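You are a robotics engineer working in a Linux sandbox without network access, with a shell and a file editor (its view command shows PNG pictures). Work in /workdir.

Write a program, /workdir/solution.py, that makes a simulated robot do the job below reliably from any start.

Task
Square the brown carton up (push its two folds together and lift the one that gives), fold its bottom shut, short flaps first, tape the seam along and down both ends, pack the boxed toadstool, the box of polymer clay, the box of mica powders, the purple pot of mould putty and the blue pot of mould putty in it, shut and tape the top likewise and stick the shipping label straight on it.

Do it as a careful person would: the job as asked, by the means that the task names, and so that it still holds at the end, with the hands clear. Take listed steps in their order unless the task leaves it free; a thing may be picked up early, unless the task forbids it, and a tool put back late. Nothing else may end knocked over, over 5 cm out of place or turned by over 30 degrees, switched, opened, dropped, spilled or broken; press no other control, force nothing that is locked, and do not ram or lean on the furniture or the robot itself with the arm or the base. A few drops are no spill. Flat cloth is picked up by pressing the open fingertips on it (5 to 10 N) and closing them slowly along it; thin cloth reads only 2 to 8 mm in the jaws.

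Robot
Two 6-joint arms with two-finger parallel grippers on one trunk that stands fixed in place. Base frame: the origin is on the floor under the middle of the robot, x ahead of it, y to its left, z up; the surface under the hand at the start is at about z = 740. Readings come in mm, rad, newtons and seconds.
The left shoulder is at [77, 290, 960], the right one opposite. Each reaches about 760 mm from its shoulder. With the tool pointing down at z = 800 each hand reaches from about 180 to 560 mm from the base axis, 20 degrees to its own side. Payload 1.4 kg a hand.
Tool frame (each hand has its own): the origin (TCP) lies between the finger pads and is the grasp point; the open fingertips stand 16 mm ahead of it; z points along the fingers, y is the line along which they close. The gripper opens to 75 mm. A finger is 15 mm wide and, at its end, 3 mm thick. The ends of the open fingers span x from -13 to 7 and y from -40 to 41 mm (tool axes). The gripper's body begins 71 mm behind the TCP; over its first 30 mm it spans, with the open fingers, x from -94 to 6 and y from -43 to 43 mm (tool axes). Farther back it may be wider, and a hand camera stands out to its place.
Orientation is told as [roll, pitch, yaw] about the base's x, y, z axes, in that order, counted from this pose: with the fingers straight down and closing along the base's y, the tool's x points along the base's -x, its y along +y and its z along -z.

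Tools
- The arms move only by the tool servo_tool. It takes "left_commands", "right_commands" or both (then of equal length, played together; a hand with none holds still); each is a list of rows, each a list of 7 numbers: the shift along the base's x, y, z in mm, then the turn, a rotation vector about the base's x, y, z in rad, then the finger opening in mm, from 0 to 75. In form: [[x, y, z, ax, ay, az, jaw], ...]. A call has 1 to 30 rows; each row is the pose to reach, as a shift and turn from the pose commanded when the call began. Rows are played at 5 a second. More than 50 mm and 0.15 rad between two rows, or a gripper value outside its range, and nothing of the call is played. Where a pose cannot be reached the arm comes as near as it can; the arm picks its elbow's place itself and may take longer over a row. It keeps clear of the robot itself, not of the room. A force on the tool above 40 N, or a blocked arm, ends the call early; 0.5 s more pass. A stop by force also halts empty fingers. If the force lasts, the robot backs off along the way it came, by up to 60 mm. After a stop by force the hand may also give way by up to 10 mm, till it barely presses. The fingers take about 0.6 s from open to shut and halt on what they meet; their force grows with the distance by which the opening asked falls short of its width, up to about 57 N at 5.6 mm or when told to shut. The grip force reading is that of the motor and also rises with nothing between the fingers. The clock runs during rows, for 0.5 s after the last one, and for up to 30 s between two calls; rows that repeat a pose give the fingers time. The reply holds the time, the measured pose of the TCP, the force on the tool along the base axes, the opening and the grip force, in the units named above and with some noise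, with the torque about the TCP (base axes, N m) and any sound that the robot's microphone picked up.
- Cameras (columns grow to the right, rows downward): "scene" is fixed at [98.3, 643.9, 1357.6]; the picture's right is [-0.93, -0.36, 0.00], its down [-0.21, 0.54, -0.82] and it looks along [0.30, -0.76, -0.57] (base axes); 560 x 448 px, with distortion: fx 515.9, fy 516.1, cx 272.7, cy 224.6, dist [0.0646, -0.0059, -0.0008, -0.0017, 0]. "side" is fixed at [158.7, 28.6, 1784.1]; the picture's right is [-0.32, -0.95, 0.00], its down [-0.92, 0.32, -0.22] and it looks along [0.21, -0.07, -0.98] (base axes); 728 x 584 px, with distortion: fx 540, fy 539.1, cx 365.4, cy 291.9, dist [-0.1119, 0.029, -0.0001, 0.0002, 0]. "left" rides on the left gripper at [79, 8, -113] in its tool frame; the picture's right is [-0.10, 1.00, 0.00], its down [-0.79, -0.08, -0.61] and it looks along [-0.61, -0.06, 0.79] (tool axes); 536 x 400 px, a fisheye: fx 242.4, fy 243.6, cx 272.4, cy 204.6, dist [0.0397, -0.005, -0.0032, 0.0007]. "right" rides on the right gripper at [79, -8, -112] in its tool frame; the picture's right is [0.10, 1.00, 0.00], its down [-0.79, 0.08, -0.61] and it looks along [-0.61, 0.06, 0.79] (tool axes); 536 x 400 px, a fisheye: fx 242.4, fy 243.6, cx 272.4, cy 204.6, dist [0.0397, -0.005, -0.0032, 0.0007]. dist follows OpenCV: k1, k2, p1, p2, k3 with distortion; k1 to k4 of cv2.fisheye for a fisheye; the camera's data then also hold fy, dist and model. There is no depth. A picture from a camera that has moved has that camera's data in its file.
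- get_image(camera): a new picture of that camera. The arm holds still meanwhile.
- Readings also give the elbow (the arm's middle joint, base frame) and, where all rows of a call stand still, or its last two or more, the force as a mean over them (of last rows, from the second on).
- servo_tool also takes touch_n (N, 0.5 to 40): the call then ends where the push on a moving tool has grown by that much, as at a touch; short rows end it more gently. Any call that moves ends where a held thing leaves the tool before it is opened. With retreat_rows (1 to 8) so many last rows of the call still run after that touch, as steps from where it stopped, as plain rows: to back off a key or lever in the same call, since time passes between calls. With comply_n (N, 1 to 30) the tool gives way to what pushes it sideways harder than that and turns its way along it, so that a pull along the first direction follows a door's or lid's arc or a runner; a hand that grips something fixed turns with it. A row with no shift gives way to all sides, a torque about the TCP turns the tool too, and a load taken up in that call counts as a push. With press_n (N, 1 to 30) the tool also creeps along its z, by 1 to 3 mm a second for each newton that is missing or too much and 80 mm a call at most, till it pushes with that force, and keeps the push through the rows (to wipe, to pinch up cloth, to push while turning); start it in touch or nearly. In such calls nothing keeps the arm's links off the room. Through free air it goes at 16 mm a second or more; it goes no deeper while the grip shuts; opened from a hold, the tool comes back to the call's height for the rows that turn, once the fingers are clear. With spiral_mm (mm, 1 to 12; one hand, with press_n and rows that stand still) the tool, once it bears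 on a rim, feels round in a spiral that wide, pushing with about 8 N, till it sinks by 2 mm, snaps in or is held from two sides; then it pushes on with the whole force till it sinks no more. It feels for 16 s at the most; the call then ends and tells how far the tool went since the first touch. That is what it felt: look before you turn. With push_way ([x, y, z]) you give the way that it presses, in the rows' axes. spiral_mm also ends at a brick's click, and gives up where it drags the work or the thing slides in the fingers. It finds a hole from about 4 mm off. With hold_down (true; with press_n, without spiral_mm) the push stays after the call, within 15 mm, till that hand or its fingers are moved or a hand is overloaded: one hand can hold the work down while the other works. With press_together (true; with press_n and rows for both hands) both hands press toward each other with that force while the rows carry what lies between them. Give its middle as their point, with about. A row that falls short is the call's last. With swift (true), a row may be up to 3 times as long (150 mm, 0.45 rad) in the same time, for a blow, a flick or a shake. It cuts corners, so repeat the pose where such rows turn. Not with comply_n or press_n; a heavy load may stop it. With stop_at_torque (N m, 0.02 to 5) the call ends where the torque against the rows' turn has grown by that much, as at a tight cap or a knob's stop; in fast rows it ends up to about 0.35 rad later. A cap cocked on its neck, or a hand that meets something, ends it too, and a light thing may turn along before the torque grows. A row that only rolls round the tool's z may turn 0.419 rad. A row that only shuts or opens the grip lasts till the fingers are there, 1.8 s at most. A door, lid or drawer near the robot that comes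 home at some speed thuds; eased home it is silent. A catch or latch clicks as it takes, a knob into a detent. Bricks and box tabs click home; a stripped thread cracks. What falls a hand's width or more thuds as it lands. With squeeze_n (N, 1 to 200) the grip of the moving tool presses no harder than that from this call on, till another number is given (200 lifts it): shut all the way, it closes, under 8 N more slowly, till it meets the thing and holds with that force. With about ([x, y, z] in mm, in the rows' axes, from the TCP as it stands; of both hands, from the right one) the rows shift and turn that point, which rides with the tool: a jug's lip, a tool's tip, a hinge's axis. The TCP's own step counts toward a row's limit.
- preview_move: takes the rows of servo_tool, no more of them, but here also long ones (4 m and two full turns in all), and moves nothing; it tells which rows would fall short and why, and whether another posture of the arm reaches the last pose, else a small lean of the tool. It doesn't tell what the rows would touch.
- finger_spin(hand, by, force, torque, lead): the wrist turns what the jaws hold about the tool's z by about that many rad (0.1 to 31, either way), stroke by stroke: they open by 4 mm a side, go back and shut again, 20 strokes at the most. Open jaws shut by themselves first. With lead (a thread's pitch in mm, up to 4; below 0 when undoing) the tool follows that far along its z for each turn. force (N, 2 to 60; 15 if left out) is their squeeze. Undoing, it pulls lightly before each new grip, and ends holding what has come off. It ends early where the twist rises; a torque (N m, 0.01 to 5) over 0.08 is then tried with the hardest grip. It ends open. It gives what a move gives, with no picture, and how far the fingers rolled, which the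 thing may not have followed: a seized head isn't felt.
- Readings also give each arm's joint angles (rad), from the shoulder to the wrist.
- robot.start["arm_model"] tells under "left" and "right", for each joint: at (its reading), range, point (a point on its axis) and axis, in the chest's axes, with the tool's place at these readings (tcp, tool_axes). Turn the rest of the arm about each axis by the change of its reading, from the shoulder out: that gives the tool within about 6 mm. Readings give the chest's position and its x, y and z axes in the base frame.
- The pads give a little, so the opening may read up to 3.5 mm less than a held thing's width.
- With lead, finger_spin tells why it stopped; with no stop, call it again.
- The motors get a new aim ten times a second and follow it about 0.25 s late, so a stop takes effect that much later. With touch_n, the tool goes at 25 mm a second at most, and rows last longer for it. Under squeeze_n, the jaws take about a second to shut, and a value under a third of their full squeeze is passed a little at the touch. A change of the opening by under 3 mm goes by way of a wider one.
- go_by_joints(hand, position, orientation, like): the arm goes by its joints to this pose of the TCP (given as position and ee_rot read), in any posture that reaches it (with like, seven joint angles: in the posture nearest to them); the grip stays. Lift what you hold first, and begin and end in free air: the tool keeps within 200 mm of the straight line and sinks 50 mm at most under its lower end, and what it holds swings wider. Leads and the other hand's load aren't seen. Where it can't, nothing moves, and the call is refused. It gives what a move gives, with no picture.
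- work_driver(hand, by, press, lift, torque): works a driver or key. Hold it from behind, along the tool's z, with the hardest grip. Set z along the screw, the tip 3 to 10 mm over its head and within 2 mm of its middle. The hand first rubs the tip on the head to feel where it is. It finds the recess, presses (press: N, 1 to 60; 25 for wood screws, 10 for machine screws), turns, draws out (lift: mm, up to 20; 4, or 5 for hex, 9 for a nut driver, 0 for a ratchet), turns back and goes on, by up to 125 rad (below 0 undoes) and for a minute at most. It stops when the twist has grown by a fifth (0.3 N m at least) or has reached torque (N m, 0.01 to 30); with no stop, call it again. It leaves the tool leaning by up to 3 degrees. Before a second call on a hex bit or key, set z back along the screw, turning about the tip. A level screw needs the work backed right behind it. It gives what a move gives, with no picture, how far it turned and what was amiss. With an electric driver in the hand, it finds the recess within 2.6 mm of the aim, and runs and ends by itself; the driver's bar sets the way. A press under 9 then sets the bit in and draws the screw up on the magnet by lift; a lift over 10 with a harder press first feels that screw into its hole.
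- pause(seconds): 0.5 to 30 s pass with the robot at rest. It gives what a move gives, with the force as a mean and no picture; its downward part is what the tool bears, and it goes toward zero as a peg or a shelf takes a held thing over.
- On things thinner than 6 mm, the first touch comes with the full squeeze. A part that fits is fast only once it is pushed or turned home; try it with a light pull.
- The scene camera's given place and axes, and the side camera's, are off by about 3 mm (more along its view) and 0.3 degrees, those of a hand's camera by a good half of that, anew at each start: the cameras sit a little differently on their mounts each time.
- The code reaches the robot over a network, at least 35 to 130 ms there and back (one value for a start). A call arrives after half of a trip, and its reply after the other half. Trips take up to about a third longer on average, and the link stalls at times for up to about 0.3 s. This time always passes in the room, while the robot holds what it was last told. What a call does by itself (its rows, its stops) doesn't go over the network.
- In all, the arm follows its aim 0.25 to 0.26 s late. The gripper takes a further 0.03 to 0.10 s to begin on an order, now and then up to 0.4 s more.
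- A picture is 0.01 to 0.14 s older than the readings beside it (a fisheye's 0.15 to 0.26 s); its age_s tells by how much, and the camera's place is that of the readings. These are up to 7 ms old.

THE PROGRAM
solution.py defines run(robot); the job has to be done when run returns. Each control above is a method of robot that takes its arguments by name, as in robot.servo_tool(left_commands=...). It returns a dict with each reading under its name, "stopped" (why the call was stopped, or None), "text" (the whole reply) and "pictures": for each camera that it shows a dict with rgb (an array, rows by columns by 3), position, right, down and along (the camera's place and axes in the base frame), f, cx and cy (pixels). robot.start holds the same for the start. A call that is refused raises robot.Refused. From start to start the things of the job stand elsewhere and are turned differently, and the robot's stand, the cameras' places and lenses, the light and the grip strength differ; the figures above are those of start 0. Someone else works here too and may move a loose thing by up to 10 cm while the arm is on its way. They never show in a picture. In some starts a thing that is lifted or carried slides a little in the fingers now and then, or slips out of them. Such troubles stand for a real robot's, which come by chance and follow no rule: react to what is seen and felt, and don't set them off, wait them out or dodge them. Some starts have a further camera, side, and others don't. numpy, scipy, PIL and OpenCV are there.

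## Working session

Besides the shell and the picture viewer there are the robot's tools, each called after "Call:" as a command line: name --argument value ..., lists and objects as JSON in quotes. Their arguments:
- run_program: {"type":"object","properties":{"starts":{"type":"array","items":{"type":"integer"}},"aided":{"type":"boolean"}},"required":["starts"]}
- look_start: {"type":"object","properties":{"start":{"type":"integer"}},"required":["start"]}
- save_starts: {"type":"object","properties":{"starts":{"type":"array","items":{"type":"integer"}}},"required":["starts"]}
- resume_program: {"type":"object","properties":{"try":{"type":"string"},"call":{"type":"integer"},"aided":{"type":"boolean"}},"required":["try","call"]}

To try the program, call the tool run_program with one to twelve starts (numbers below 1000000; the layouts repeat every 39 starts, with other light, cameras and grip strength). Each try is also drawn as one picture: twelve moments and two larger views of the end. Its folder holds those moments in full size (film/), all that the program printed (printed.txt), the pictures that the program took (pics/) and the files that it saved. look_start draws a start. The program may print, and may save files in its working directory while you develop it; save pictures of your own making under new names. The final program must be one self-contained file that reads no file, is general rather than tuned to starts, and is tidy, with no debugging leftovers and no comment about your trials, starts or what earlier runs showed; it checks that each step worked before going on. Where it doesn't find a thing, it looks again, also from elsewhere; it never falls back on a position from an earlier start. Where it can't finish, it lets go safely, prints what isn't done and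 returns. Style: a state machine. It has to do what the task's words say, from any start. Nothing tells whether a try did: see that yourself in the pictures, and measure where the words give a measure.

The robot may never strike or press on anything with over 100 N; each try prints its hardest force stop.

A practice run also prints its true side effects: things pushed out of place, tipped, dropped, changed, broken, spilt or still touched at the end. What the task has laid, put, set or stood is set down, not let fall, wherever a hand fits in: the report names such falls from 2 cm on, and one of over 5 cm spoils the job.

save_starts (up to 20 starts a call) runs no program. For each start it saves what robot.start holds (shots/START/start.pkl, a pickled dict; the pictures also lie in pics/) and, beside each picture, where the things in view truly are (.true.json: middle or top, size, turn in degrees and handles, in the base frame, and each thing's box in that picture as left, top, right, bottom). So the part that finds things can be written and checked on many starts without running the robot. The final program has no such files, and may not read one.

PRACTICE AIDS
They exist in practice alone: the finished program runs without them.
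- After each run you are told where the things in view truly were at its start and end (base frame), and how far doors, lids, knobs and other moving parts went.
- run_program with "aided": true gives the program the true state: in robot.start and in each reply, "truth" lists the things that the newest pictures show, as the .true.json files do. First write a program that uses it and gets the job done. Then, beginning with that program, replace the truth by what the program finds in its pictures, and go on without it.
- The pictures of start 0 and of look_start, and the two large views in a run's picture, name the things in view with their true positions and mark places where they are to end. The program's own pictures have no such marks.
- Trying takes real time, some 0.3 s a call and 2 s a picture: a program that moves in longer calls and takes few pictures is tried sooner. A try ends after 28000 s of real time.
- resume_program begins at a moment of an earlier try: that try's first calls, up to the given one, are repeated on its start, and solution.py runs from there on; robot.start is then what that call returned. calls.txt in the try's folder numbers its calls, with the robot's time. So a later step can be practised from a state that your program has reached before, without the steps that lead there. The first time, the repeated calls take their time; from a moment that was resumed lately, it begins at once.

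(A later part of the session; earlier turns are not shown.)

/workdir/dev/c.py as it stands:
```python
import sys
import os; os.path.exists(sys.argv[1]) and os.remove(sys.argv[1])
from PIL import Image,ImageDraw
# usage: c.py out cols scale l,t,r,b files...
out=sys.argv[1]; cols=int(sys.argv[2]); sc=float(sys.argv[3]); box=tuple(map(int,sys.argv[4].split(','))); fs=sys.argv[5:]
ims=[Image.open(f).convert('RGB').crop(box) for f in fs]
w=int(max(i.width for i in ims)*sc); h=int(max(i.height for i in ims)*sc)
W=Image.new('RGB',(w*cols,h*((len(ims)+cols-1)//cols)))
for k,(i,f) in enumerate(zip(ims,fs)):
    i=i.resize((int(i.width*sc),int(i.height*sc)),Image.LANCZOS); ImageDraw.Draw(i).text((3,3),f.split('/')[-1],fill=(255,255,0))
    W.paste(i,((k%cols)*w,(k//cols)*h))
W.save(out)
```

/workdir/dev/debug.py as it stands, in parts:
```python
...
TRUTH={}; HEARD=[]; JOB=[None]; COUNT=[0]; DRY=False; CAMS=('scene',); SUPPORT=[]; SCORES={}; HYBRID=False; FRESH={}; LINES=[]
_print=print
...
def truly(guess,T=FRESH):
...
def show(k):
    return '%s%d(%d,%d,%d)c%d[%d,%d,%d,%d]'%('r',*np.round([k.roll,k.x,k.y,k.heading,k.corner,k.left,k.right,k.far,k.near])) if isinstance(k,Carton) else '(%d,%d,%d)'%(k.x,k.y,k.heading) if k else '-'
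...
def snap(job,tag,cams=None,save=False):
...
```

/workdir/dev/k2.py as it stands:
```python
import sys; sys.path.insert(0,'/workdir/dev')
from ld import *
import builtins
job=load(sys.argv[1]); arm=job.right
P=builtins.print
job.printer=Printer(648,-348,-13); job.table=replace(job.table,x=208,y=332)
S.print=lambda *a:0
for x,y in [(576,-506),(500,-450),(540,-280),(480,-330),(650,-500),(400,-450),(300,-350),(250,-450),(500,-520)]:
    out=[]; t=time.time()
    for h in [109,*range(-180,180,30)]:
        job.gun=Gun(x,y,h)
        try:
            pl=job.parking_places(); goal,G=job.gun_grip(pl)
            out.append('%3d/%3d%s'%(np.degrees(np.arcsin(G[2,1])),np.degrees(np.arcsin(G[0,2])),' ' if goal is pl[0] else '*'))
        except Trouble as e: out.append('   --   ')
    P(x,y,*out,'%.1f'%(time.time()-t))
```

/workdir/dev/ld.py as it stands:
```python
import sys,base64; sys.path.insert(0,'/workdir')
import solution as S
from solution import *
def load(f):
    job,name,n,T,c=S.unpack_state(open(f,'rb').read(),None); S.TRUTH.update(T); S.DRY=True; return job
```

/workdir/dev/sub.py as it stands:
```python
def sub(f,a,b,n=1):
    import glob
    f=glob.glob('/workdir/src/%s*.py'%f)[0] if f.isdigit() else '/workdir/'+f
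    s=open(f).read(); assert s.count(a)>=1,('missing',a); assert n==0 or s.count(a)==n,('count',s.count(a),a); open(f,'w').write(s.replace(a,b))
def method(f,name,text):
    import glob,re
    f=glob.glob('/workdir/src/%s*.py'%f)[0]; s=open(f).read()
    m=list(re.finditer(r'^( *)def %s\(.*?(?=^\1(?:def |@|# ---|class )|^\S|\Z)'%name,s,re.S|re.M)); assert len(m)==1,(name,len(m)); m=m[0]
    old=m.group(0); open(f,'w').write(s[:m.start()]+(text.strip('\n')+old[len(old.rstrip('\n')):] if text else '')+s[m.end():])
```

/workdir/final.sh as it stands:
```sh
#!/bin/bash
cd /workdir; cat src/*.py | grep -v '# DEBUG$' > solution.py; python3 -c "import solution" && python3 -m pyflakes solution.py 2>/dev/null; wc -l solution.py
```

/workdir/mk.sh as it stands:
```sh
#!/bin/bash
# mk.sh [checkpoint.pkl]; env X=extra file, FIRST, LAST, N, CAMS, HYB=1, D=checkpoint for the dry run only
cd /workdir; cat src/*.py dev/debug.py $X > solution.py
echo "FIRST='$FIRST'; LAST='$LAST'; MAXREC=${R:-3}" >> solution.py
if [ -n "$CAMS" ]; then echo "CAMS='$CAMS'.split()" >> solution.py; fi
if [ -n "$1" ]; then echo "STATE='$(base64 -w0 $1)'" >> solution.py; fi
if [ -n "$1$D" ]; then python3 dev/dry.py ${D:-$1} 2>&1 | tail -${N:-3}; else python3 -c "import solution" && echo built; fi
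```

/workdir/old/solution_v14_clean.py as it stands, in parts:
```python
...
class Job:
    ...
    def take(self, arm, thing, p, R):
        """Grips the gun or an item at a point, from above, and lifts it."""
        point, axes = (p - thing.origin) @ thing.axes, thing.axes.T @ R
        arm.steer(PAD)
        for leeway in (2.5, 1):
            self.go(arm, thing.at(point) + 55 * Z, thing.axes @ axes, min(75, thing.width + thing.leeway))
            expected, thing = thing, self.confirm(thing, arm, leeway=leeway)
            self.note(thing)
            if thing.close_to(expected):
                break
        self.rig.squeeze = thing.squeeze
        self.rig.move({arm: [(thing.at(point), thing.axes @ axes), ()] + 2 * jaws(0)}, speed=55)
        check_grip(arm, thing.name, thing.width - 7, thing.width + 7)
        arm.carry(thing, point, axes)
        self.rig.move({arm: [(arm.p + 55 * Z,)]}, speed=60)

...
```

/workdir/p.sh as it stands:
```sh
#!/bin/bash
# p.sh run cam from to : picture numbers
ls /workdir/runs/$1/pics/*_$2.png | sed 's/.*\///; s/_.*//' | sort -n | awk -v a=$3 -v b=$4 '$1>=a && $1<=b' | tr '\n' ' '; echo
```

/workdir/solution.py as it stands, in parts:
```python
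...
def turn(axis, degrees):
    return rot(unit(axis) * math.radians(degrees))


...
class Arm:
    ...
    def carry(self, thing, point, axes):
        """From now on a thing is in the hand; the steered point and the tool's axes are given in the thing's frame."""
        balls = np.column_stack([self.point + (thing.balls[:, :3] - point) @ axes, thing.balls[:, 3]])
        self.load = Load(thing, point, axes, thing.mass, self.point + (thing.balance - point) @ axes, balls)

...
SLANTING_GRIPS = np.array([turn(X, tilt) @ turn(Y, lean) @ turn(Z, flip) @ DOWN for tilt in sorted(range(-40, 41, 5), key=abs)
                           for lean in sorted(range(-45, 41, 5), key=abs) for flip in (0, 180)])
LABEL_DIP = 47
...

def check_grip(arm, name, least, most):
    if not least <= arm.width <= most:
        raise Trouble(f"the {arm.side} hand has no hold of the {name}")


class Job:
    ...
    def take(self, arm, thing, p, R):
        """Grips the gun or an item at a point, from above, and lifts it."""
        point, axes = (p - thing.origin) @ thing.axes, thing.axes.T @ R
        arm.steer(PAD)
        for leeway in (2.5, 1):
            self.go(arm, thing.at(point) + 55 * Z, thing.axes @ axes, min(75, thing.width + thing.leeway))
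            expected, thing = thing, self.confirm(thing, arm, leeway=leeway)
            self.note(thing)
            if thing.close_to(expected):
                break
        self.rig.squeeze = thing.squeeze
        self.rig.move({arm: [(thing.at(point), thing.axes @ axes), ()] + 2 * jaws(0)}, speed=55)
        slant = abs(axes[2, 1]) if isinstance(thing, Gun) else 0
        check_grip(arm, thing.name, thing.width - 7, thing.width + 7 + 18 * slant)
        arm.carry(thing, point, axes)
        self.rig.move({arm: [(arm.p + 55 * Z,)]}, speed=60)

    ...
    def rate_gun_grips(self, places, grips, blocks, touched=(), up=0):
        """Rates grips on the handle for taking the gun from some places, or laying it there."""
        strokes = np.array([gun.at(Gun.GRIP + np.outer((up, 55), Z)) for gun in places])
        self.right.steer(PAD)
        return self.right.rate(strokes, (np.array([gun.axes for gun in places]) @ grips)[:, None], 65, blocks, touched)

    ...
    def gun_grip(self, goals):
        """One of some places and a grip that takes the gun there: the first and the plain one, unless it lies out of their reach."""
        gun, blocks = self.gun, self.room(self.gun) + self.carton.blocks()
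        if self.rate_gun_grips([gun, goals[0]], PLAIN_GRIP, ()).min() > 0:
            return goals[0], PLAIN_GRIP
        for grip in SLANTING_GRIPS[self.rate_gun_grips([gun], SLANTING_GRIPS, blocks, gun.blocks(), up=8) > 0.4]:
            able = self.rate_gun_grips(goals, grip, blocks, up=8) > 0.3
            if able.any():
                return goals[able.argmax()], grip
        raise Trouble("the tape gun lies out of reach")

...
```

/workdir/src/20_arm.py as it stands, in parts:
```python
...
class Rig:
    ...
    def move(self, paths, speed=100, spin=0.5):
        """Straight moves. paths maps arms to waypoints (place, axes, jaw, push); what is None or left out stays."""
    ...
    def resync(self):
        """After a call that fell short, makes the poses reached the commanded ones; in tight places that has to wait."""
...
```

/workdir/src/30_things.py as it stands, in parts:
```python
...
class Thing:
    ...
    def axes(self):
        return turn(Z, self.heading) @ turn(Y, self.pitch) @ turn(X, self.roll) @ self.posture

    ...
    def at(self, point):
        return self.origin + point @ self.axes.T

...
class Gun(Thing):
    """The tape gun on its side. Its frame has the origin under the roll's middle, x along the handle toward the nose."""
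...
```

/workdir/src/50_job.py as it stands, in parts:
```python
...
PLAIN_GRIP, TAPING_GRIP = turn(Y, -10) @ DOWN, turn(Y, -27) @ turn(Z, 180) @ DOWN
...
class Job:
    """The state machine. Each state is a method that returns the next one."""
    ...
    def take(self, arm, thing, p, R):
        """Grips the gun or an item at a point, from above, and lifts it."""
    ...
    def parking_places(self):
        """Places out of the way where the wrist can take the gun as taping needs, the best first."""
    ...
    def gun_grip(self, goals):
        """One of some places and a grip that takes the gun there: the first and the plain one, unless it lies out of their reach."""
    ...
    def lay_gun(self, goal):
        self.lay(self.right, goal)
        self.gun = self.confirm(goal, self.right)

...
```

```bash
cd /workdir; cat > dev/k4.py <<'E'
def square(self):
    for odd in (Gun(576,-506,109),Gun(610,-505,100),Gun(500,-490,170)):
        real,self.gun=self.gun,odd
        try: via,grip=self.gun_grip(self.parking_places())
        except Trouble as e: _print('no plan',show(odd)); continue
        finally: self.gun=real
        _print('ODD',show(odd),'via',show(via),'tilt %d lean %d'%(np.degrees(np.arcsin(grip[2,1])),-np.degrees(np.arcsin(grip[0,2]))))
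        try:
            self.take(self.right,self.gun,self.gun.at(Gun.GRIP),self.gun.axes@PLAIN_GRIP); self.lay_gun(via)
            self.take(self.right,self.gun,self.gun.at(Gun.GRIP),self.gun.axes@grip); _print(' width',self.right.width); self.lay_gun(odd)
        except Trouble as e: _print(' setup',e)
        self.parked=False; state=self.recover
        for i in range(9):
            name=state.__name__
            try: state=state()
            except Trouble as e: _print(' ',name,e); state=self.recover
            if name!='inspect': _print(' ',name,show(self.gun),'true',show(truly(self.gun,TRUTH)),self.parked); snap(self,'gun',('side',))
            if self.parked: break
    return self.return_gun
Job.square=square
E
X=dev/k4.py R=20 ./mk.sh
```

```text
built
```

Call:
run_program --starts '[390030]' --aided true

```text
start 390030: the program ran to its end; ended at 663 s after 449 calls; force stops 0; side effects: mb rack was pushed out of place; picture: runs/096_start390030/film.png
truly, at the start (base frame, mm): brown carton middle [497.0, -77.0, 742.0], turned -94.0 degrees; boxed toadstool middle [435.0, 94.0, 761.0], turned -176.0 degrees; brown carton inside top [453.0, -74.0, 818.0], turned -94.0 degrees; box of polymer clay middle [443.0, 186.0, 757.0], turned 115.0 degrees; box of mica powders middle [562.0, 236.0, 756.0], turned 164.0 degrees; pot of mould putty middle [299.0, 103.0, 761.0], turned -135.0 degrees; pot of mould putty middle [531.0, 105.0, 761.0], turned 89.0 degrees; shipping label middle [648.0, -348.0, 815.0], turned -103.0 degrees; brown carton back bottom flap middle [398.0, -221.0, 751.0], turned to 0.0 degrees (shut 90.0, open 0.0); brown carton front bottom flap middle [409.0, -71.0, 742.0], turned to 0.0 degrees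 (shut 90.0, open 0.0); brown carton left bottom flap middle [415.0, -41.0, 748.0], turned to 0.0 degrees (shut 90.0, open 0.0); brown carton right bottom flap middle [400.0, -251.0, 744.0], turned to -0.0 degrees (shut 90.0, open 0.0); brown carton back wall middle [487.0, -227.0, 751.0], turned to 178.0 degrees (shut 90.0, open 0.0); brown carton left wall middle [499.0, -47.0, 748.0], turned to 2.0 degrees (shut 90.0, open 0.0); brown carton right wall middle [484.0, -257.0, 744.0], turned to 2.0 degrees (shut 90.0, open 0.0); brown carton back top flap middle [575.0, -233.0, 751.0], turned to 0.0 degrees (shut 90.0, open 0.0)
truly, at the end (base frame, mm): brown carton middle [497.0, -77.0, 742.0], turned -94.0 degrees; boxed toadstool middle [435.0, 94.0, 761.0], turned -176.0 degrees; brown carton inside top [453.0, -74.0, 818.0], turned -94.0 degrees; box of polymer clay middle [443.0, 186.0, 757.0], turned 115.0 degrees; box of mica powders middle [562.0, 236.0, 756.0], turned 164.0 degrees; pot of mould putty middle [299.0, 103.0, 761.0], turned -135.0 degrees; pot of mould putty middle [531.0, 105.0, 761.0], turned 89.0 degrees; shipping label middle [648.0, -348.0, 815.0], turned -103.0 degrees; brown carton right top flap middle [569.0, -263.0, 744.0], turned to -0.0 degrees (shut 90.0, open 0.0); label feeder middle [674.0, -354.0, 777.0], turned -103.0 degrees; brown carton right wall middle [484.0, -257.0, 744.0], turned to 2.0 degrees (shut 90.0, open 0.0); brown carton back top flap middle [575.0, -233.0, 751.0], turned to 0.0 degrees (shut 90.0, open 0.0); brown carton back wall middle [487.0, -227.0, 751.0], turned to 178.0 degrees (shut 90.0, open 0.0); red tape gun middle [405.0, -472.0, 769.0], turned -3.0 degrees; brown carton left wall middle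 [499.0, -47.0, 748.0], turned to 2.0 degrees (shut 90.0, open 0.0); brown carton right bottom flap middle [400.0, -251.0, 744.0], turned to -0.0 degrees (shut 90.0, open 0.0)
truly, parts that move: brown carton back bottom flap turns from 90 (shut) to 0 (open) degrees: 0 at the start, 0 to 0 on the way, 0 at the end; brown carton front bottom flap turns from 90 (shut) to 0 (open) degrees: 0 at the start, 0 to 0 on the way, 0 at the end; brown carton left bottom flap turns from 90 (shut) to 0 (open) degrees: 0 at the start, 0 to 0 on the way, 0 at the end; brown carton right bottom flap turns from 90 (shut) to 0 (open) degrees: -0 at the start, -0 to -0 on the way, -0 at the end; brown carton back wall turns from 90 (shut) to 0 (open) degrees: 178 at the start, 178 to 178 on the way, 178 at the end; brown carton left wall turns from 90 (shut) to 0 (open) degrees: 2 at the start, 2 to 2 on the way, 2 at the end; brown carton right wall turns from 90 (shut) to 0 (open) degrees: 2 at the start, 2 to 2 on the way, 2 at the end; brown carton back top flap turns from 90 (shut) to 0 (open) degrees: 0 at the start, 0 to 0 on the way, 0 at the end
ODD (576,-506,109) via (485,-517,50) tilt 15 lean 35
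 width 21.8
  recover (587,-503,113) true (588,-503,114) False
  park_gun the tape gun has moved
  park_gun (485,-517,50) true (496,-536,48) False
  recover (495,-536,47) true (496,-536,48) False
  park_gun (490,-520,48) true (492,-522,48) True
ODD (610,-505,100) via (505,-517,45) tilt 25 lean 29
 width 21.8
 setup the tape gun has moved
  recover (610,-505,100) true (612,-508,109) False
  park_gun the right hand has no hold of the tape gun
  park_gun (610,-505,100) true (612,-508,109) False
  recover (546,-524,63) true (547,-524,64) False
  park_gun (533,-524,45) true (535,-525,45) True
ODD (500,-490,170) via (425,-492,60) tilt 0 lean 20
 width 21.8
  recover (499,-482,170) true (499,-481,170) False
  park_gun (427,-495,59) true (430,-495,60) True
```

```bash
cd /workdir; ./final.sh
```

```text
2223 solution.py
```

```bash
cd /workdir; cut -c1-150 runs/096_start390030/log.txt | grep -v "box\|pot\|clay\|powders\|toadstool\|purple\|blue\|carton" | head -80; ./p.sh 096_start390030 side 90 999; P=runs/096_start390030/pics; python3 dev/c.py /tmp/a.png 8 0.62 0,20,330,330 $(for n in $(./p.sh 096_start390030 side 105 999); do echo $P/${n}_side.png; done)
```

```text
survey (491,-149,86) (0,2,0,0) 0.77 (0,0,0,0) (-1,1,0,0) (1,1,-1,0) (0,0,0,0) (1,0,0,0) (0,1,0,0) (1,0,0,0) 
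   537/643/0% 1792/1940/0% 727/937/0% 273/353/9% 394/487/0% 262/347/0% 228/334/1% 307/445/3%
CK 75 park_gun t=111
0 confirm gun (442,-461,-2) guess (-1,1,0,0) err (-1,1,0,0) 119/147/0% 
1 put  (497,-77,742|86,0) l(-1,2,2)w75 r(-1,-1,1)w22 
2 confirm gun (426,-493,20) guess (0,1,0,0) err (-2,1,0,0) 116/140/0% 
CK 99 square t=155
4 confirm gun (426,-493,20) guess (-2,1,0,0) err (-2,0,0,0) 116/139/0% 
5 put  (497,-77,742|86,0) l(-2,0,2)w75 r(0,-1,3)w22 
6 confirm gun (488,-518,51) guess (-3,1,-1,0) err (-3,1,-1,0) 105/132/0% 
7 confirm gun (488,-518,51) guess (-3,1,-1,0) err (-2,0,0,0) 84/116/0% 
8 put  (497,-77,742|86,0) l(-3,-1,1)w75 r(11,1,40)w22 
9 confirm gun (588,-503,114) guess (-12,-3,-5,0) err (-2,0,-1,0) 126/161/0% 
11 recover gun (588,-503,114) guess (-2,0,-1,0) err (-1,0,-1,0) 104/131/0% 
17 gun  (497,-77,742|86,0) l(0,1,-3)w75 r(-3,0,-4)w75 
18 confirm gun (588,-503,114) guess (-1,0,-1,0) err (-1,-1,-1,0) 121/159/0% 
19 put  (497,-77,742|86,0) l(0,2,-3)w75 r(4,-2,28)w22 
20 confirm gun (496,-536,48) guess (-11,19,2,0) err (-1,1,-5,0) 74/102/0% 
21 gun  (497,-77,742|86,0) l(0,2,-3)w75 r(-1,0,-4)w65 
23 recover gun (495,-536,47) guess (-9,19,2,0) err - 46/63/0% 
29 gun  (497,-77,742|86,0) l(2,-1,5)w75 r(0,-1,0)w75 
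30 confirm gun (496,-536,48) guess (-2,0,0,0) err (-2,1,0,0) 107/132/0% 
31 put  (497,-77,742|86,0) l(2,0,3)w75 r(0,-1,3)w22 
32 confirm gun (492,-522,48) guess (-7,5,2,0) err (-2,1,0,0) 108/135/0% 
33 gun  (497,-77,742|86,0) l(2,0,3)w75 r(0,0,-2)w65 
34 confirm gun (492,-522,48) guess (-2,1,0,0) err (-2,1,0,0) 108/136/0% 
35 put  (497,-77,742|86,0) l(2,0,3)w75 r(0,-1,4)w22 
36 confirm gun (510,-523,43) guess (-5,6,2,0) err (-1,0,0,0) 106/136/0% 
37 confirm gun (510,-523,43) guess (-1,0,0,0) err (-1,0,0,0) 83/110/0% 
38 put  (497,-77,742|86,0) l(1,0,1)w75 r(8,5,28)w22 
39 confirm gun (612,-508,109) guess (-3,3,-9,0) err NONE 34/125/0% 
41 recover gun (612,-508,109) guess (-3,3,-9,0) err NONE 34/125/2% 
42 find gun (612,-508,109) guess (-3,3,-9,0) err NONE 58/239/4% 
43 find gun (612,-508,109) guess (-3,3,-9,0) err NONE 60/240/4% 16/162/4% 
44 find gun - guess - err NONE 58/228/2% 
45 find gun - guess - err NONE 51/227/2% 66/215/3% 
46 find gun - guess - err NONE 52/227/3% 
47 find gun - guess - err NONE 56/222/5% 50/216/4% 
48 find gun (612,-508,109) guess (-3,3,-9,0) err NONE 68/240/3% 
49 find gun (612,-508,109) guess (-3,3,-9,0) err NONE 69/242/3% 15/155/4% 
55 gun  (497,-77,742|86,0) l(-1,-1,5)w75 r(0,0,2)w75 
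56 confirm gun (612,-508,109) guess (-3,3,-9,0) err NONE 33/121/0% 
57 gun  (497,-77,742|86,0) l(0,-1,1)w75 r(11,-7,13)w0 
59 recover gun (546,-524,63) guess (-28,-1,-19,0) err - 68/90/0% 
65 gun  (497,-77,742|86,0) l(-3,-2,1)w75 r(0,0,0)w75 
66 confirm gun (547,-524,64) guess (-1,0,-1,0) err (-1,0,0,0) 126/155/0% 
67 put  (497,-77,742|86,0) l(-3,-2,1)w75 r(1,-1,7)w22 
68 confirm gun (535,-525,45) guess (-9,7,0,0) err (-1,1,0,0) 99/135/0% 
69 gun  (497,-77,742|86,0) l(-3,-2,1)w75 r(-1,-1,-3)w65 
70 confirm gun (535,-525,45) guess (-1,1,0,0) err (-2,1,0,0) 104/131/0% 
71 put  (497,-77,742|86,0) l(-3,-3,0)w75 r(0,-1,3)w22 
72 confirm gun (428,-496,58) guess (-3,4,2,0) err (-2,1,0,0) 97/133/0% 
73 confirm gun (428,-496,58) guess (-2,1,0,0) err (-2,0,0,0) 90/122/0% 
74 put  (497,-77,742|86,0) l(-3,-3,0)w75 r(-3,2,9)w22 
75 confirm gun (499,-481,170) guess (1,-9,0,0) err (0,-1,0,0) 161/180/0% 
77 recover gun (499,-481,170) guess (0,-1,0,0) err (0,-1,0,0) 112/145/0% 
83 gun  (497,-77,742|86,0) l(-1,2,1)w75 r(0,0,-5)w74 
84 confirm gun (499,-481,170) guess (0,-1,0,0) err (0,-1,0,0) 162/180/0% 
85 put  (497,-77,742|86,0) l(0,2,0)w75 r(0,-2,2)w22 
86 confirm gun (430,-495,60) guess (-4,3,0,0) err (-3,0,-1,0) 89/122/0% 
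87 gun  (497,-77,742|86,0) l(0,2,0)w75 r(-2,0,-4)w65 
CK 429 return_gun t=626
88 confirm gun (430,-495,60) guess (-3,0,-1,0) err (-2,0,-1,0) 101/137/0% 
89 put  (497,-77,742|86,0) l(1,2,0)w75 r(-1,0,1)w22 
90 confirm gun (443,-462,-2) guess (-2,2,0,0) err (-1,1,0,0) 118/147/0% 
CK 448 finish t=659
CK 449 None t=663
098 112 119 124 137 145 158 171 176 177 185 198 199 213 218 219 224 237 238 243 255 262 275 288 293 301 316 322 330 331 342 347 363 368 369 374 386 387 392 404 411 424 435 440 441 447 460 461 468 480 
```

View /tmp/a.png

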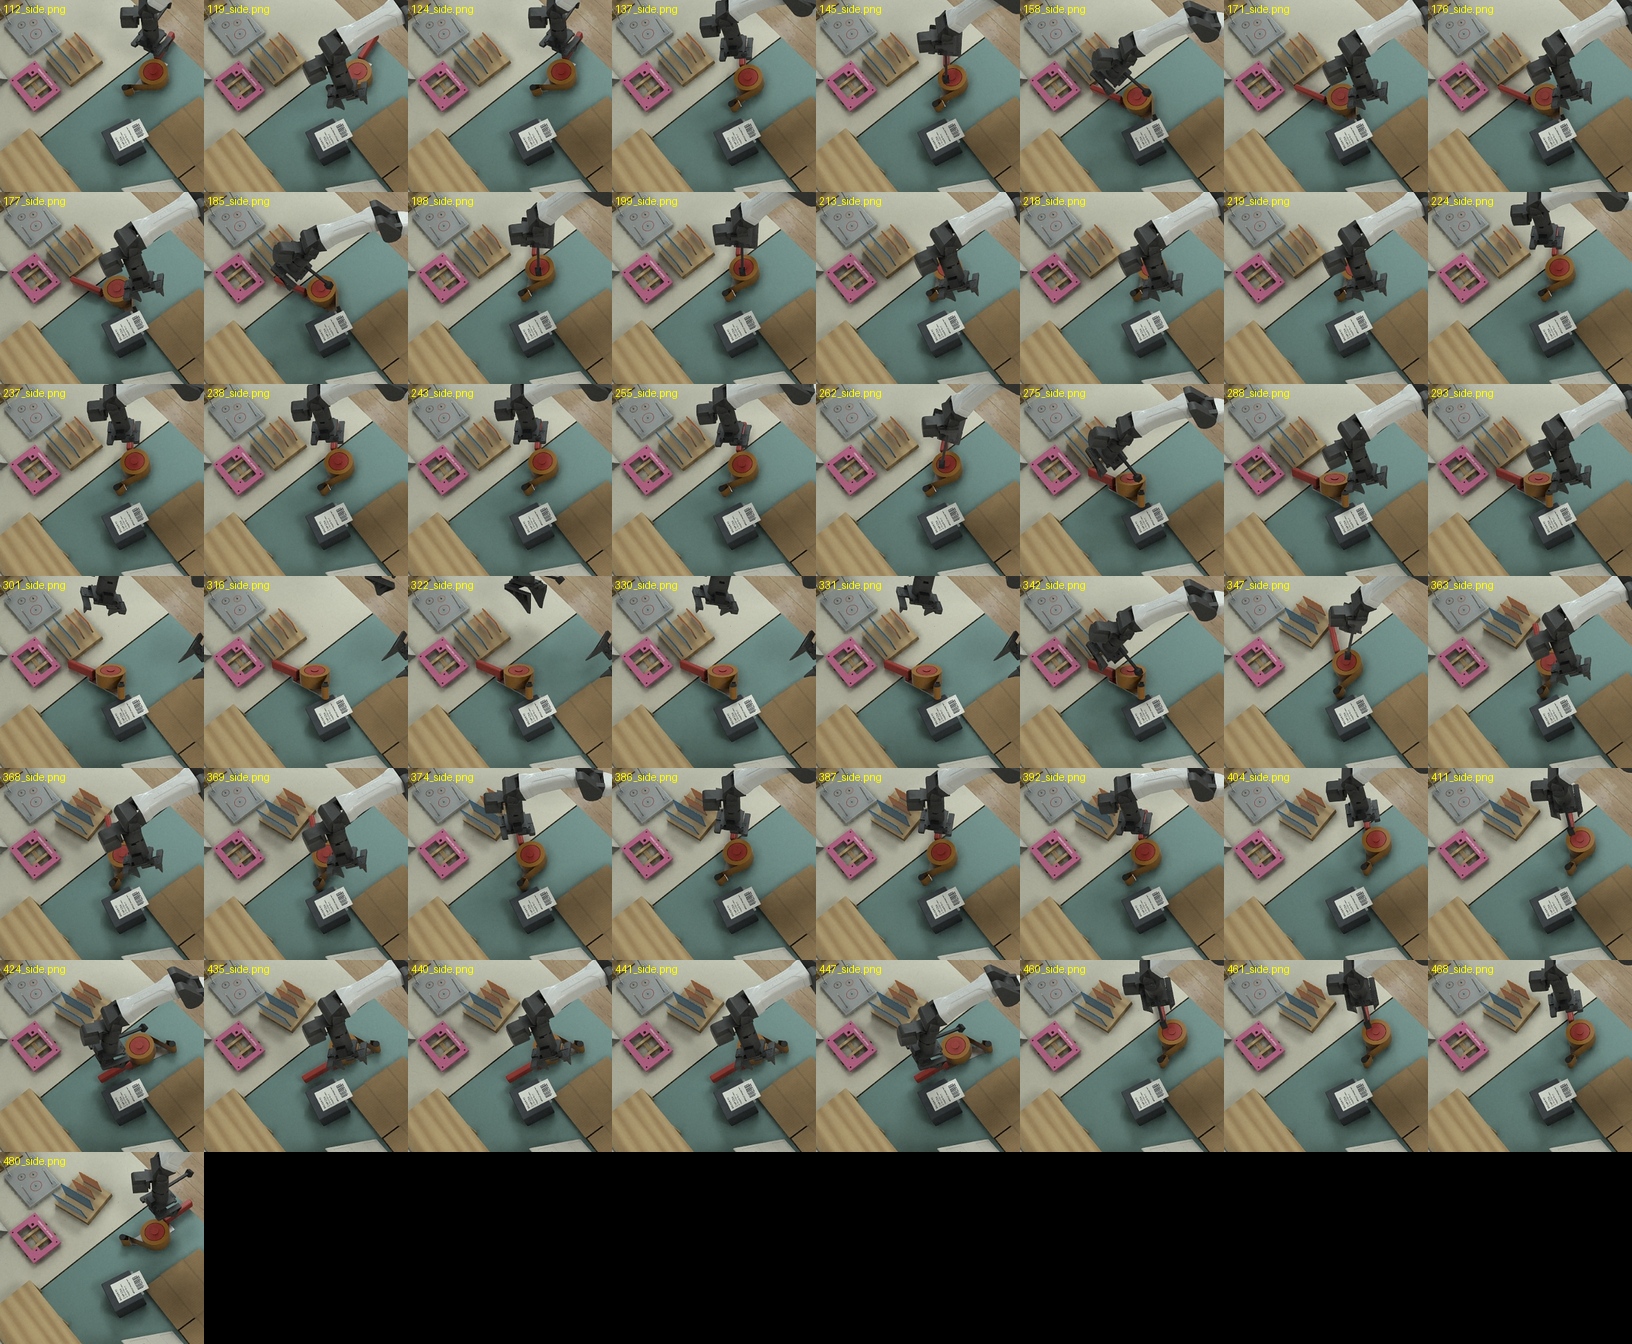

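```bash
cd /workdir; cat > /tmp/ed.py <<'E'
import sys; sys.path.insert(0,'/workdir/dev')
from sub import *
sub('50',"for lean in sorted(range(-45, 41, 5), key=abs)","for lean in sorted(range(-45, 26, 5), key=abs)")
sub('50',"""        slant = abs(axes[2, 1]) if isinstance(thing, Gun) else 0
        check_grip(arm, thing.name, thing.width - 7, thing.width + 7 + 18 * slant)
        arm.carry(thing, point, axes)
""","""        check_grip(arm, thing.name, thing.width - 7, thing.width + 7)
        arm.carry(thing, point, squared(axes) if isinstance(thing, Gun) else axes)
""")
sub('50',"def check_grip(",'''def squared(grip):
    """What becomes of a slanting grip on the gun, as the jaws roll its handle square."""
    return turn(X, -math.degrees(math.atan(grip[2, 1] / grip[1, 1]))) @ grip


def check_grip(''')
sub('50',"self.rate_gun_grips(goals, grip, blocks, up=8) > 0.3","self.rate_gun_grips(goals, squared(grip), blocks) > 0.3")
E
python3 /tmp/ed.py; ./mk.sh; sed -i 's/\[(576,-506),/[(576,-506),(588,-503),/; s/for h in \[109,/for h in [109,114,/' dev/k2.py; python3 dev/k2.py runs/096_start390030/ck_99.pkl; ./final.sh; grep -n "def resync" -A22 solution.py;  grep -n "def rest_where_it_is" -A12 solution.py; grep -n "def wait" -A6 solution.py; grep -n "def read" -A14 solution.py; sed -n '135,160p' runs/096_start390030/calls.txt | tr '\n' ';'; ls runs/096_start390030/pics | sed -n '1,400p' | awk -F_ '$1>=150 && $1<=186' | tr '\n' ' '; grep -c get_image runs/096_start390030/calls.txt
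```

```text
built
576 -506  25/-25*  25/-25*    --       --      5/  0    0/ 10    0/ 10    0/ 10    0/ 10    0/ 10   14/  0*  20/-20*  30/-25*    --    1.9
588 -503  25/-25*  30/-25*    --       --      5/ -5    0/ 10    0/ 10    0/ 10    0/ 10    0/ 14   14/  0*  20/-25*  35/-25*    --    1.8
500 -450   0/-20    0/-20     --     20/-25    0/  0*   0/ 10    0/ 10    0/ 10    0/ 10    0/ 10    0/ 10    0/-10    0/-20    0/-20  1.7
540 -280    --       --       --      0/-20    0/-10    0/ 10    0/ 10    0/ 10    0/ 10    0/ 10    0/ 10    0/ 10     --       --    1.8
480 -330   0/  0    0/  0    0/-14    0/  0    0/  0    0/ 10    0/ 10    0/ 10    0/ 10    0/ 10    0/ 10    0/ 10    0/-25    5/-25  1.6
650 -500    --       --       --       --       --       --     10/  5    0/ 10    0/ 20    0/ 39   29/  0*  35/-25*    --       --    1.6
400 -450   0/  0    0/  0    0/  0    0/  0    0/ 10    0/ 10    0/ 10    0/ 10    0/ 10    0/ 10    0/ 10    0/  0    0/  0    0/  0  1.8
300 -350   0/  0    0/  0    0/  0    0/  0    0/  0    0/ 10    0/ 10    0/ 10    0/ 10    0/ 10    0/ 10    0/  0    0/  0    0/  0  2.1
250 -450   0/  0    0/  0    0/  0    0/  0    0/ 10    0/ 10    0/ 10    0/ 10    0/ 10    0/ 10    0/  0    0/  0    0/  0    0/  0  2.1
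500 -520   5/-25    5/-25    0/-20    0/-14*   0/ 10    0/ 10    0/ 10    0/ 10    0/ 10    0/ 10    0/ 10    0/-25*   5/-25    0/-25  1.7
2227 solution.py
547:    def resync(self):
548-        """After a call that fell short, makes the poses reached the commanded ones; in tight places that has to wait."""
549-        for arm in self.arms:
550-            if arm.astray:
551-                reply, pose = self.take(self.robot.pause(seconds=0.5)), arm.read_pose
552-                with suppress(self.robot.Refused):
553-                    self.take(self.robot.go_by_joints(hand=arm.side, **{
554-                        name: list(reply[f"{arm.side}_{reading}"])
555-                        for name, reading in (("position", "position"), ("orientation", "ee_rot"), ("like", "joint angles"))}))
556-                    arm.sent, arm.astray = pose, False
557-                arm.rest_where_it_is()
558-
559-
560-# ---------------------------------------------------------------- the things of the job
561-
562-TABLE = 740.0
563-SIDES = LEFT, RIGHT, FAR, NEAR = "left", "right", "far", "near"
564-LYING, BOTTOM_UP, ON_ITS_BACK, UPRIGHT = 0, 90, 180, 270
565-DARK, TEAL, BROWN, ORANGE, YELLOW, RED, GREEN, BLUE, PURPLE, WHITE, UNSEEN = range(11)
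566-TRUNK = [(Block, (0, 0, 790), vec(334, 940, 200)), (Drum, (-57, 0, 1200), vec(80, 80, 700)),
567-         (Drum, (60, 300, 890), vec(140, 140, 200)), (Drum, (60, -300, 890), vec(140, 140, 200))]
568-STAND = Block(DARK, *TRUNK[0][1:])
569-UNEXPLORED = [Block(DARK, (600, 0, TABLE), (1000, 2000, 200))]
289:    def rest_where_it_is(self):
290-        self.push = NO_PUSH
291-        self.aim = self.true_angles()
292-        self.p, self.R = self.pose()
293-
294-    def calibrate(self, error):
295-        """Takes over the offsets of the six joints and the errors of the base."""
296-        self.aim = self.aim + error[:6] - self.offset
297-        self.offset, self.chain = error[:6], self.nominal.moved(error[6:])
298-        self.p, self.R = self.pose(self.aim)
299-
300-    def torques(self, q, push):
301-        """Joint torques (N m) from the arm's own weight, and from its load and from what it pushes on."""
472:    def wait(self, seconds):
473-        self.take(self.robot.pause(seconds=seconds))
474-
475-    def move(self, paths, speed=100, spin=0.5):
476-        """Straight moves. paths maps arms to waypoints (place, axes, jaw, push); what is None or left out stays."""
477-        rows = {arm: [] for arm in paths}
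478-        last = {arm: (arm.p, arm.R, arm.jaw, arm.push) for arm in paths}
281:    def read(self, reply):
282-        s = self.side
283-        self.q = np.array(reply[s + "_joint angles"])[Chain.JOINTS]
284-        self.read_pose = (np.array(reply[s + "_position"]),
285-                          Rotation.from_euler("xyz", reply[s + "_ee_rot"]).as_matrix() @ DOWN)
286-        self.force = np.array(reply[s + "_contact_force"])
287-        self.width = reply[s + "_grip_width"]
288-
289-    def rest_where_it_is(self):
290-        self.push = NO_PUSH
291-        self.aim = self.true_angles()
292-        self.p, self.R = self.pose()
293-
294-    def calibrate(self, error):
295-        """Takes over the offsets of the six joints and the errors of the base."""
135 210.4 s get_image;136 211.7 s pause;137 213.3 s servo_tool;138 214.9 s servo_tool;139 216.5 s servo_tool;140 219.9 s servo_tool;141 223.7 s servo_tool;142 224.8 s servo_tool;143 225.9 s pause;144 226.0 s get_image;145 226.1 s get_image;146 226.2 s get_image;147 226.3 s get_image;148 227.7 s pause;149 227.7 s get_image;150 227.8 s get_image;151 227.9 s get_image;152 228.1 s get_image;153 229.2 s get_image;154 233.6 s servo_tool;155 237.8 s servo_tool;156 239.3 s servo_tool;157 240.4 s pause;158 240.4 s get_image;159 240.6 s get_image;160 240.7 s get_image;152_right.json 152_right.png 156_scene.json 156_scene.png 157_right.json 157_right.png 158_side.json 158_side.png 168_scene.json 168_scene.png 169_right.json 169_right.png 170_left.json 170_left.png 171_side.json 171_side.png 173_scene.json 173_scene.png 174_right.json 174_right.png 175_left.json 175_left.png 176_side.json 176_side.png 177_side.json 177_side.png 183_scene.json 183_scene.png 184_right.json 184_right.png 185_side.json 185_side.png 181
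```

```bash
cd /workdir; cat > dev/k5.py <<'E'
def first(self):
    for a in self.rig.arms: a.astray=True
    self.rig.resync()
    self.gun,self.parked=Gun(576,-506,109),False
    return self.recover
def square(self):
    _print('parked',show(self.gun),'true',show(truly(self.gun,TRUTH)))
    return self.return_gun
Job.first,Job.square=first,square
E
X=dev/k5.py R=6 FIRST=first CAMS=side N=12 ./mk.sh runs/096_start390030/ck_99.pkl
```

```text
== runs/096_start390030/ck_99.pkl
CK 103 recover t=1
Not done: squaring the carton, shutting and taping the bottom, packing the box of polymer clay, packing the boxed toadstool, packing the box of mica powders, packing the purple pot of mould putty, packing the blue pot of mould putty, shutting and taping the top, sticking the label on, putting the tape gun back
time 1 cpu 0
```

Call:
resume_program --try "096_start390030" --call 152 --aided true

```text
start 390030: the program ran to its end; ended at 432 s after 156 calls; force stops 0; side effects: pk gun is still touched; picture: runs/097_start390030/film.png
truly, at the start (base frame, mm): brown carton middle [497.0, -77.0, 742.0], turned -94.0 degrees; boxed toadstool middle [435.0, 94.0, 761.0], turned -176.0 degrees; brown carton inside top [453.0, -74.0, 818.0], turned -94.0 degrees; box of polymer clay middle [443.0, 186.0, 757.0], turned 115.0 degrees; box of mica powders middle [562.0, 236.0, 756.0], turned 164.0 degrees; pot of mould putty middle [299.0, 103.0, 761.0], turned -135.0 degrees; pot of mould putty middle [531.0, 105.0, 761.0], turned 89.0 degrees; shipping label middle [648.0, -348.0, 815.0], turned -103.0 degrees; brown carton back bottom flap middle [398.0, -221.0, 751.0], turned to 0.0 degrees (shut 90.0, open 0.0); brown carton front bottom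 flap middle [409.0, -71.0, 742.0], turned to 0.0 degrees (shut 90.0, open 0.0); brown carton left bottom flap middle [415.0, -41.0, 748.0], turned to 0.0 degrees (shut 90.0, open 0.0); brown carton right bottom flap middle [400.0, -251.0, 744.0], turned to -0.0 degrees (shut 90.0, open 0.0); brown carton back wall middle [487.0, -227.0, 751.0], turned to 178.0 degrees (shut 90.0, open 0.0); brown carton left wall middle [499.0, -47.0, 748.0], turned to 2.0 degrees (shut 90.0, open 0.0); brown carton right wall middle [484.0, -257.0, 744.0], turned to 2.0 degrees (shut 90.0, open 0.0); brown carton back top flap middle [575.0, -233.0, 751.0], turned to 0.0 degrees (shut 90.0, open 0.0)
truly, at the end (base frame, mm): brown carton middle [497.0, -77.0, 742.0], turned -94.0 degrees; boxed toadstool middle [435.0, 94.0, 761.0], turned -176.0 degrees; brown carton inside top [453.0, -74.0, 818.0], turned -94.0 degrees; box of polymer clay middle [443.0, 186.0, 757.0], turned 115.0 degrees; box of mica powders middle [562.0, 236.0, 756.0], turned 164.0 degrees; pot of mould putty middle [299.0, 103.0, 761.0], turned -135.0 degrees; pot of mould putty middle [531.0, 105.0, 761.0], turned 89.0 degrees; shipping label middle [648.0, -348.0, 815.0], turned -103.0 degrees; red tape gun middle [609.0, -537.0, 771.0], turned 114.0 degrees; long wall middle [629.0, -775.0, 785.0], turned -90.0 degrees; long wall middle [671.0, -775.0, 785.0], turned -90.0 degrees; wall rack middle [608.0, -775.0, 750.0], turned -90.0 degrees; short wall middle [587.0, -775.0, 785.0], turned -90.0 degrees; short wall middle [545.0, -775.0, 785.0], turned -90.0 degrees; label feeder middle [674.0, -354.0, 777.0], turned -103.0 degrees; brown carton left wall middle [499.0, -47.0, 748.0], turned to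 2.0 degrees (shut 90.0, open 0.0)
truly, parts that move: brown carton back bottom flap turns from 90 (shut) to 0 (open) degrees: 0 at the start, 0 to 0 on the way, 0 at the end; brown carton front bottom flap turns from 90 (shut) to 0 (open) degrees: 0 at the start, 0 to 0 on the way, 0 at the end; brown carton left bottom flap turns from 90 (shut) to 0 (open) degrees: 0 at the start, 0 to 0 on the way, 0 at the end; brown carton right bottom flap turns from 90 (shut) to 0 (open) degrees: -0 at the start, -0 to -0 on the way, -0 at the end; brown carton back wall turns from 90 (shut) to 0 (open) degrees: 178 at the start, 178 to 178 on the way, 178 at the end; brown carton left wall turns from 90 (shut) to 0 (open) degrees: 2 at the start, 2 to 2 on the way, 2 at the end; brown carton right wall turns from 90 (shut) to 0 (open) degrees: 2 at the start, 2 to 2 on the way, 2 at the end; brown carton back top flap turns from 90 (shut) to 0 (open) degrees: 0 at the start, 0 to 0 on the way, 0 at the end
```

```bash
cd /workdir; ./final.sh; R=$(ls runs | tail -1); echo $R; cut -c1-150 runs/$R/log.txt | grep -v "box\|pot\|clay\|powders\|toadstool\|purple\|blue\|carton" | head -50; python3 dev/c.py /tmp/a.png 8 0.62 0,20,330,330 $(for n in $(./p.sh $R side 0 999); do echo runs/$R/pics/${n}_side.png; done)
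```

```text
2227 solution.py
097_start390030
CK 103 recover t=231
5 recover gun (588,-503,114) guess (-12,-3,-5,0) err (-1,0,-1,0) 103/132/0% 
CK 119 park_gun t=243
11 confirm gun (588,-503,114) guess (-1,0,-1,0) err (-1,0,-1,0) 116/144/0% 
park_gun: the right hand has no hold of the tape gun
TROUBLE [('park_gun', 1911), ('take', 1834), ('check_grip', 1247)] 
12 trouble  (497,-77,742|86,0) l(1,1,4)w75 r(0,0,4)w35 
CK 127 recover t=259
14 recover gun (588,-502,114) guess (-1,-1,-1,0) err (-1,-1,-1,0) 102/131/0% 
CK 144 park_gun t=277
20 confirm gun (588,-502,114) guess (-1,-1,-1,0) err (-1,0,-1,0) 116/145/0% 
park_gun: the right hand has no hold of the tape gun
TROUBLE [('park_gun', 1911), ('take', 1834), ('check_grip', 1247)] 
21 trouble  (497,-77,742|86,0) l(0,0,0)w75 r(-1,0,2)w35 
CK 153 recover t=293
23 recover gun (589,-502,114) guess (-2,0,-1,0) err (-1,-1,0,0) 103/133/0% 
CK 170 park_gun t=311
29 confirm gun (589,-502,114) guess (-1,-1,0,0) err (-1,-1,0,0) 118/143/0% 
park_gun: the right hand has no hold of the tape gun
TROUBLE [('park_gun', 1911), ('take', 1834), ('check_grip', 1247)] 
30 trouble  (497,-77,742|86,0) l(0,2,2)w75 r(-2,-1,2)w35 
CK 178 recover t=329
32 recover gun (588,-502,114) guess (0,-1,0,0) err (-1,0,-1,0) 99/132/0% 
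CK 195 park_gun t=347
38 confirm gun (588,-502,114) guess (-1,0,-1,0) err (-1,0,-1,0) 112/144/0% 
park_gun: the right hand has no hold of the tape gun
TROUBLE [('park_gun', 1911), ('take', 1834), ('check_grip', 1247)] 
39 trouble  (497,-77,742|86,0) l(0,1,0)w75 r(-1,-1,4)w33 
CK 203 recover t=363
41 recover gun (588,-503,114) guess (-1,1,-1,0) err (-1,0,-1,0) 100/130/0% 
CK 220 park_gun t=380
47 confirm gun (588,-503,114) guess (-1,0,-1,0) err (-1,0,-1,0) 110/141/0% 
park_gun: the right hand has no hold of the tape gun
TROUBLE [('park_gun', 1911), ('take', 1834), ('check_grip', 1247)] 
48 trouble  (497,-77,742|86,0) l(0,1,2)w75 r(0,1,0)w35 
CK 229 recover t=396
50 recover gun (587,-502,113) guess (0,-1,0,0) err (-1,-1,0,0) 99/130/0% 
CK 246 park_gun t=413
56 confirm gun (587,-502,113) guess (-1,-1,0,0) err (-2,-2,0,0) 117/140/0% 
park_gun: the right hand has no hold of the tape gun
TROUBLE [('park_gun', 1911), ('take', 1834), ('check_grip', 1247)] 
57 trouble  (497,-77,742|86,0) l(0,2,3)w75 r(-1,1,4)w33 
CK 255 recover t=431
```

View /tmp/a.png

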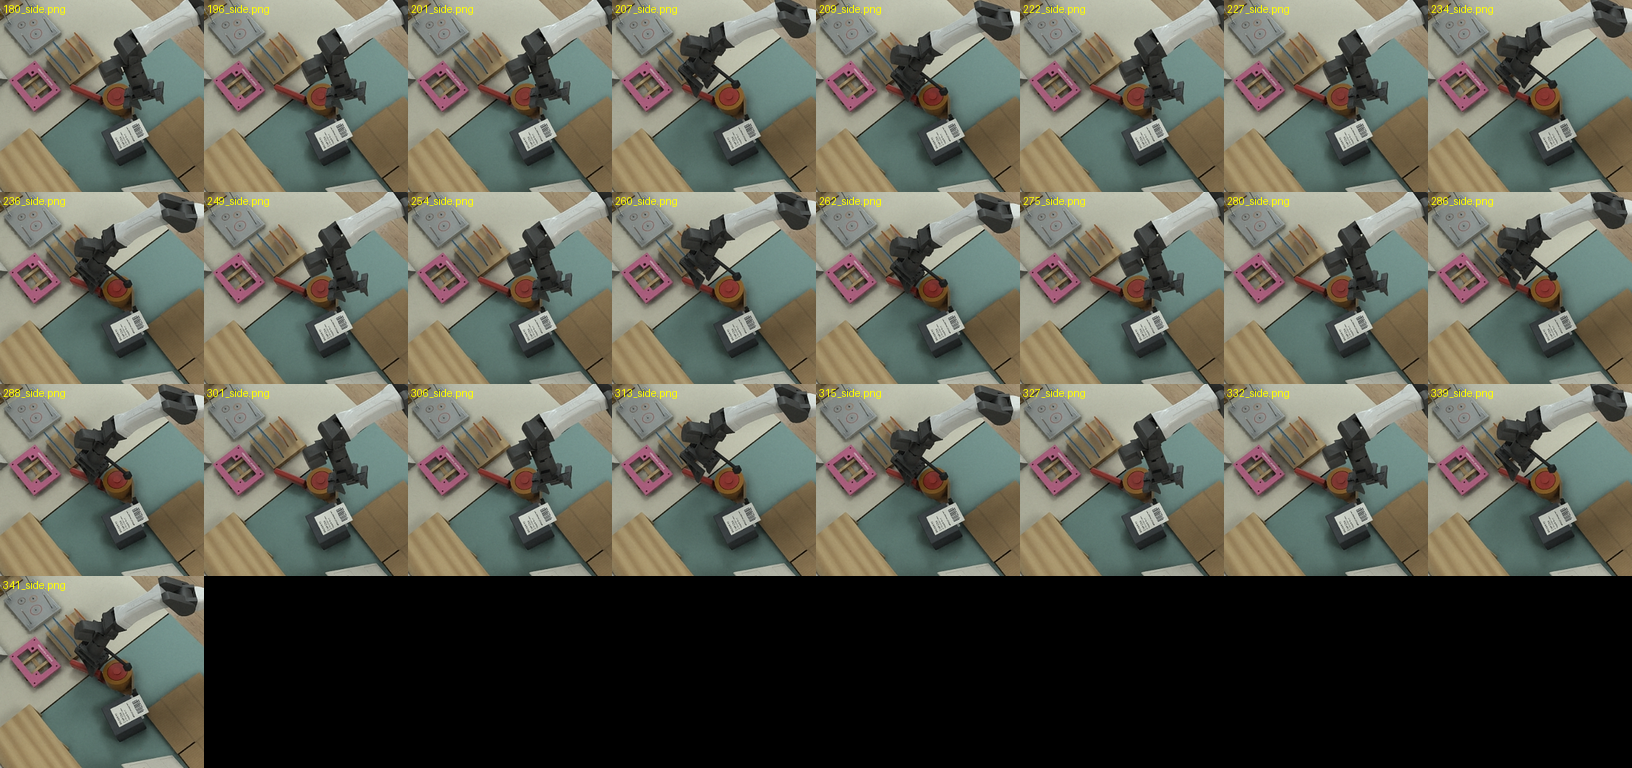

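```bash
cd /workdir; cat > /tmp/ed.py <<'E'
import sys; sys.path.insert(0,'/workdir/dev')
from sub import *
sub('50',"""        check_grip(arm, thing.name, thing.width - 7, thing.width + 7)
        arm.carry(thing, point, squared(axes) if isinstance(thing, Gun) else axes)
        self.rig.move({arm: [(arm.p + 55 * Z,)]}, speed=60)
""","""        slanting = isinstance(thing, Gun) and abs(axes[2, 1]) > 0.05
        check_grip(arm, thing.name, thing.width - 7, thing.width + (17 if slanting else 7))
        arm.carry(thing, point, axes)
        self.rig.move({arm: [(arm.p + 55 * Z,)]}, speed=60)
        if slanting and arm.width < thing.width + 5:
            arm.carry(thing, point, squared(axes))
""")
sub('50',"What becomes of a slanting grip on the gun, as the jaws roll its handle square.","What becomes of a slanting grip on the gun if the jaws roll its handle square.")
sub('50',"able = self.rate_gun_grips(goals, squared(grip), blocks) > 0.3","able = np.minimum(self.rate_gun_grips(goals, grip, blocks, up=8), self.rate_gun_grips(goals, squared(grip), blocks)) > 0.3")
E
python3 /tmp/ed.py; X=dev/k5.py R=4 FIRST=first CAMS=side N=2 ./mk.sh runs/096_start390030/ck_99.pkl | cut -c1-60; python3 dev/k2.py runs/096_start390030/ck_99.pkl | head -3
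```

```text
Not done: squaring the carton, shutting and taping the botto
time 1 cpu 0
576 -506  25/-25*  25/-25*    --       --      5/  0    0/ 10    0/ 10    0/ 10    0/ 10    0/ 10   14/  0*  20/-20*  30/-25*    --    1.0
588 -503  25/-25*  30/-25*    --       --      5/ -5    0/ 10    0/ 10    0/ 10    0/ 10    0/ 14   14/  0*  20/-25*  35/-25*    --    1.1
500 -450   0/-20    0/-20     --     20/-25    0/  0*   0/ 10    0/ 10    0/ 10    0/ 10    0/ 10    0/ 10    0/-10    0/-20    0/-20  1.1
```

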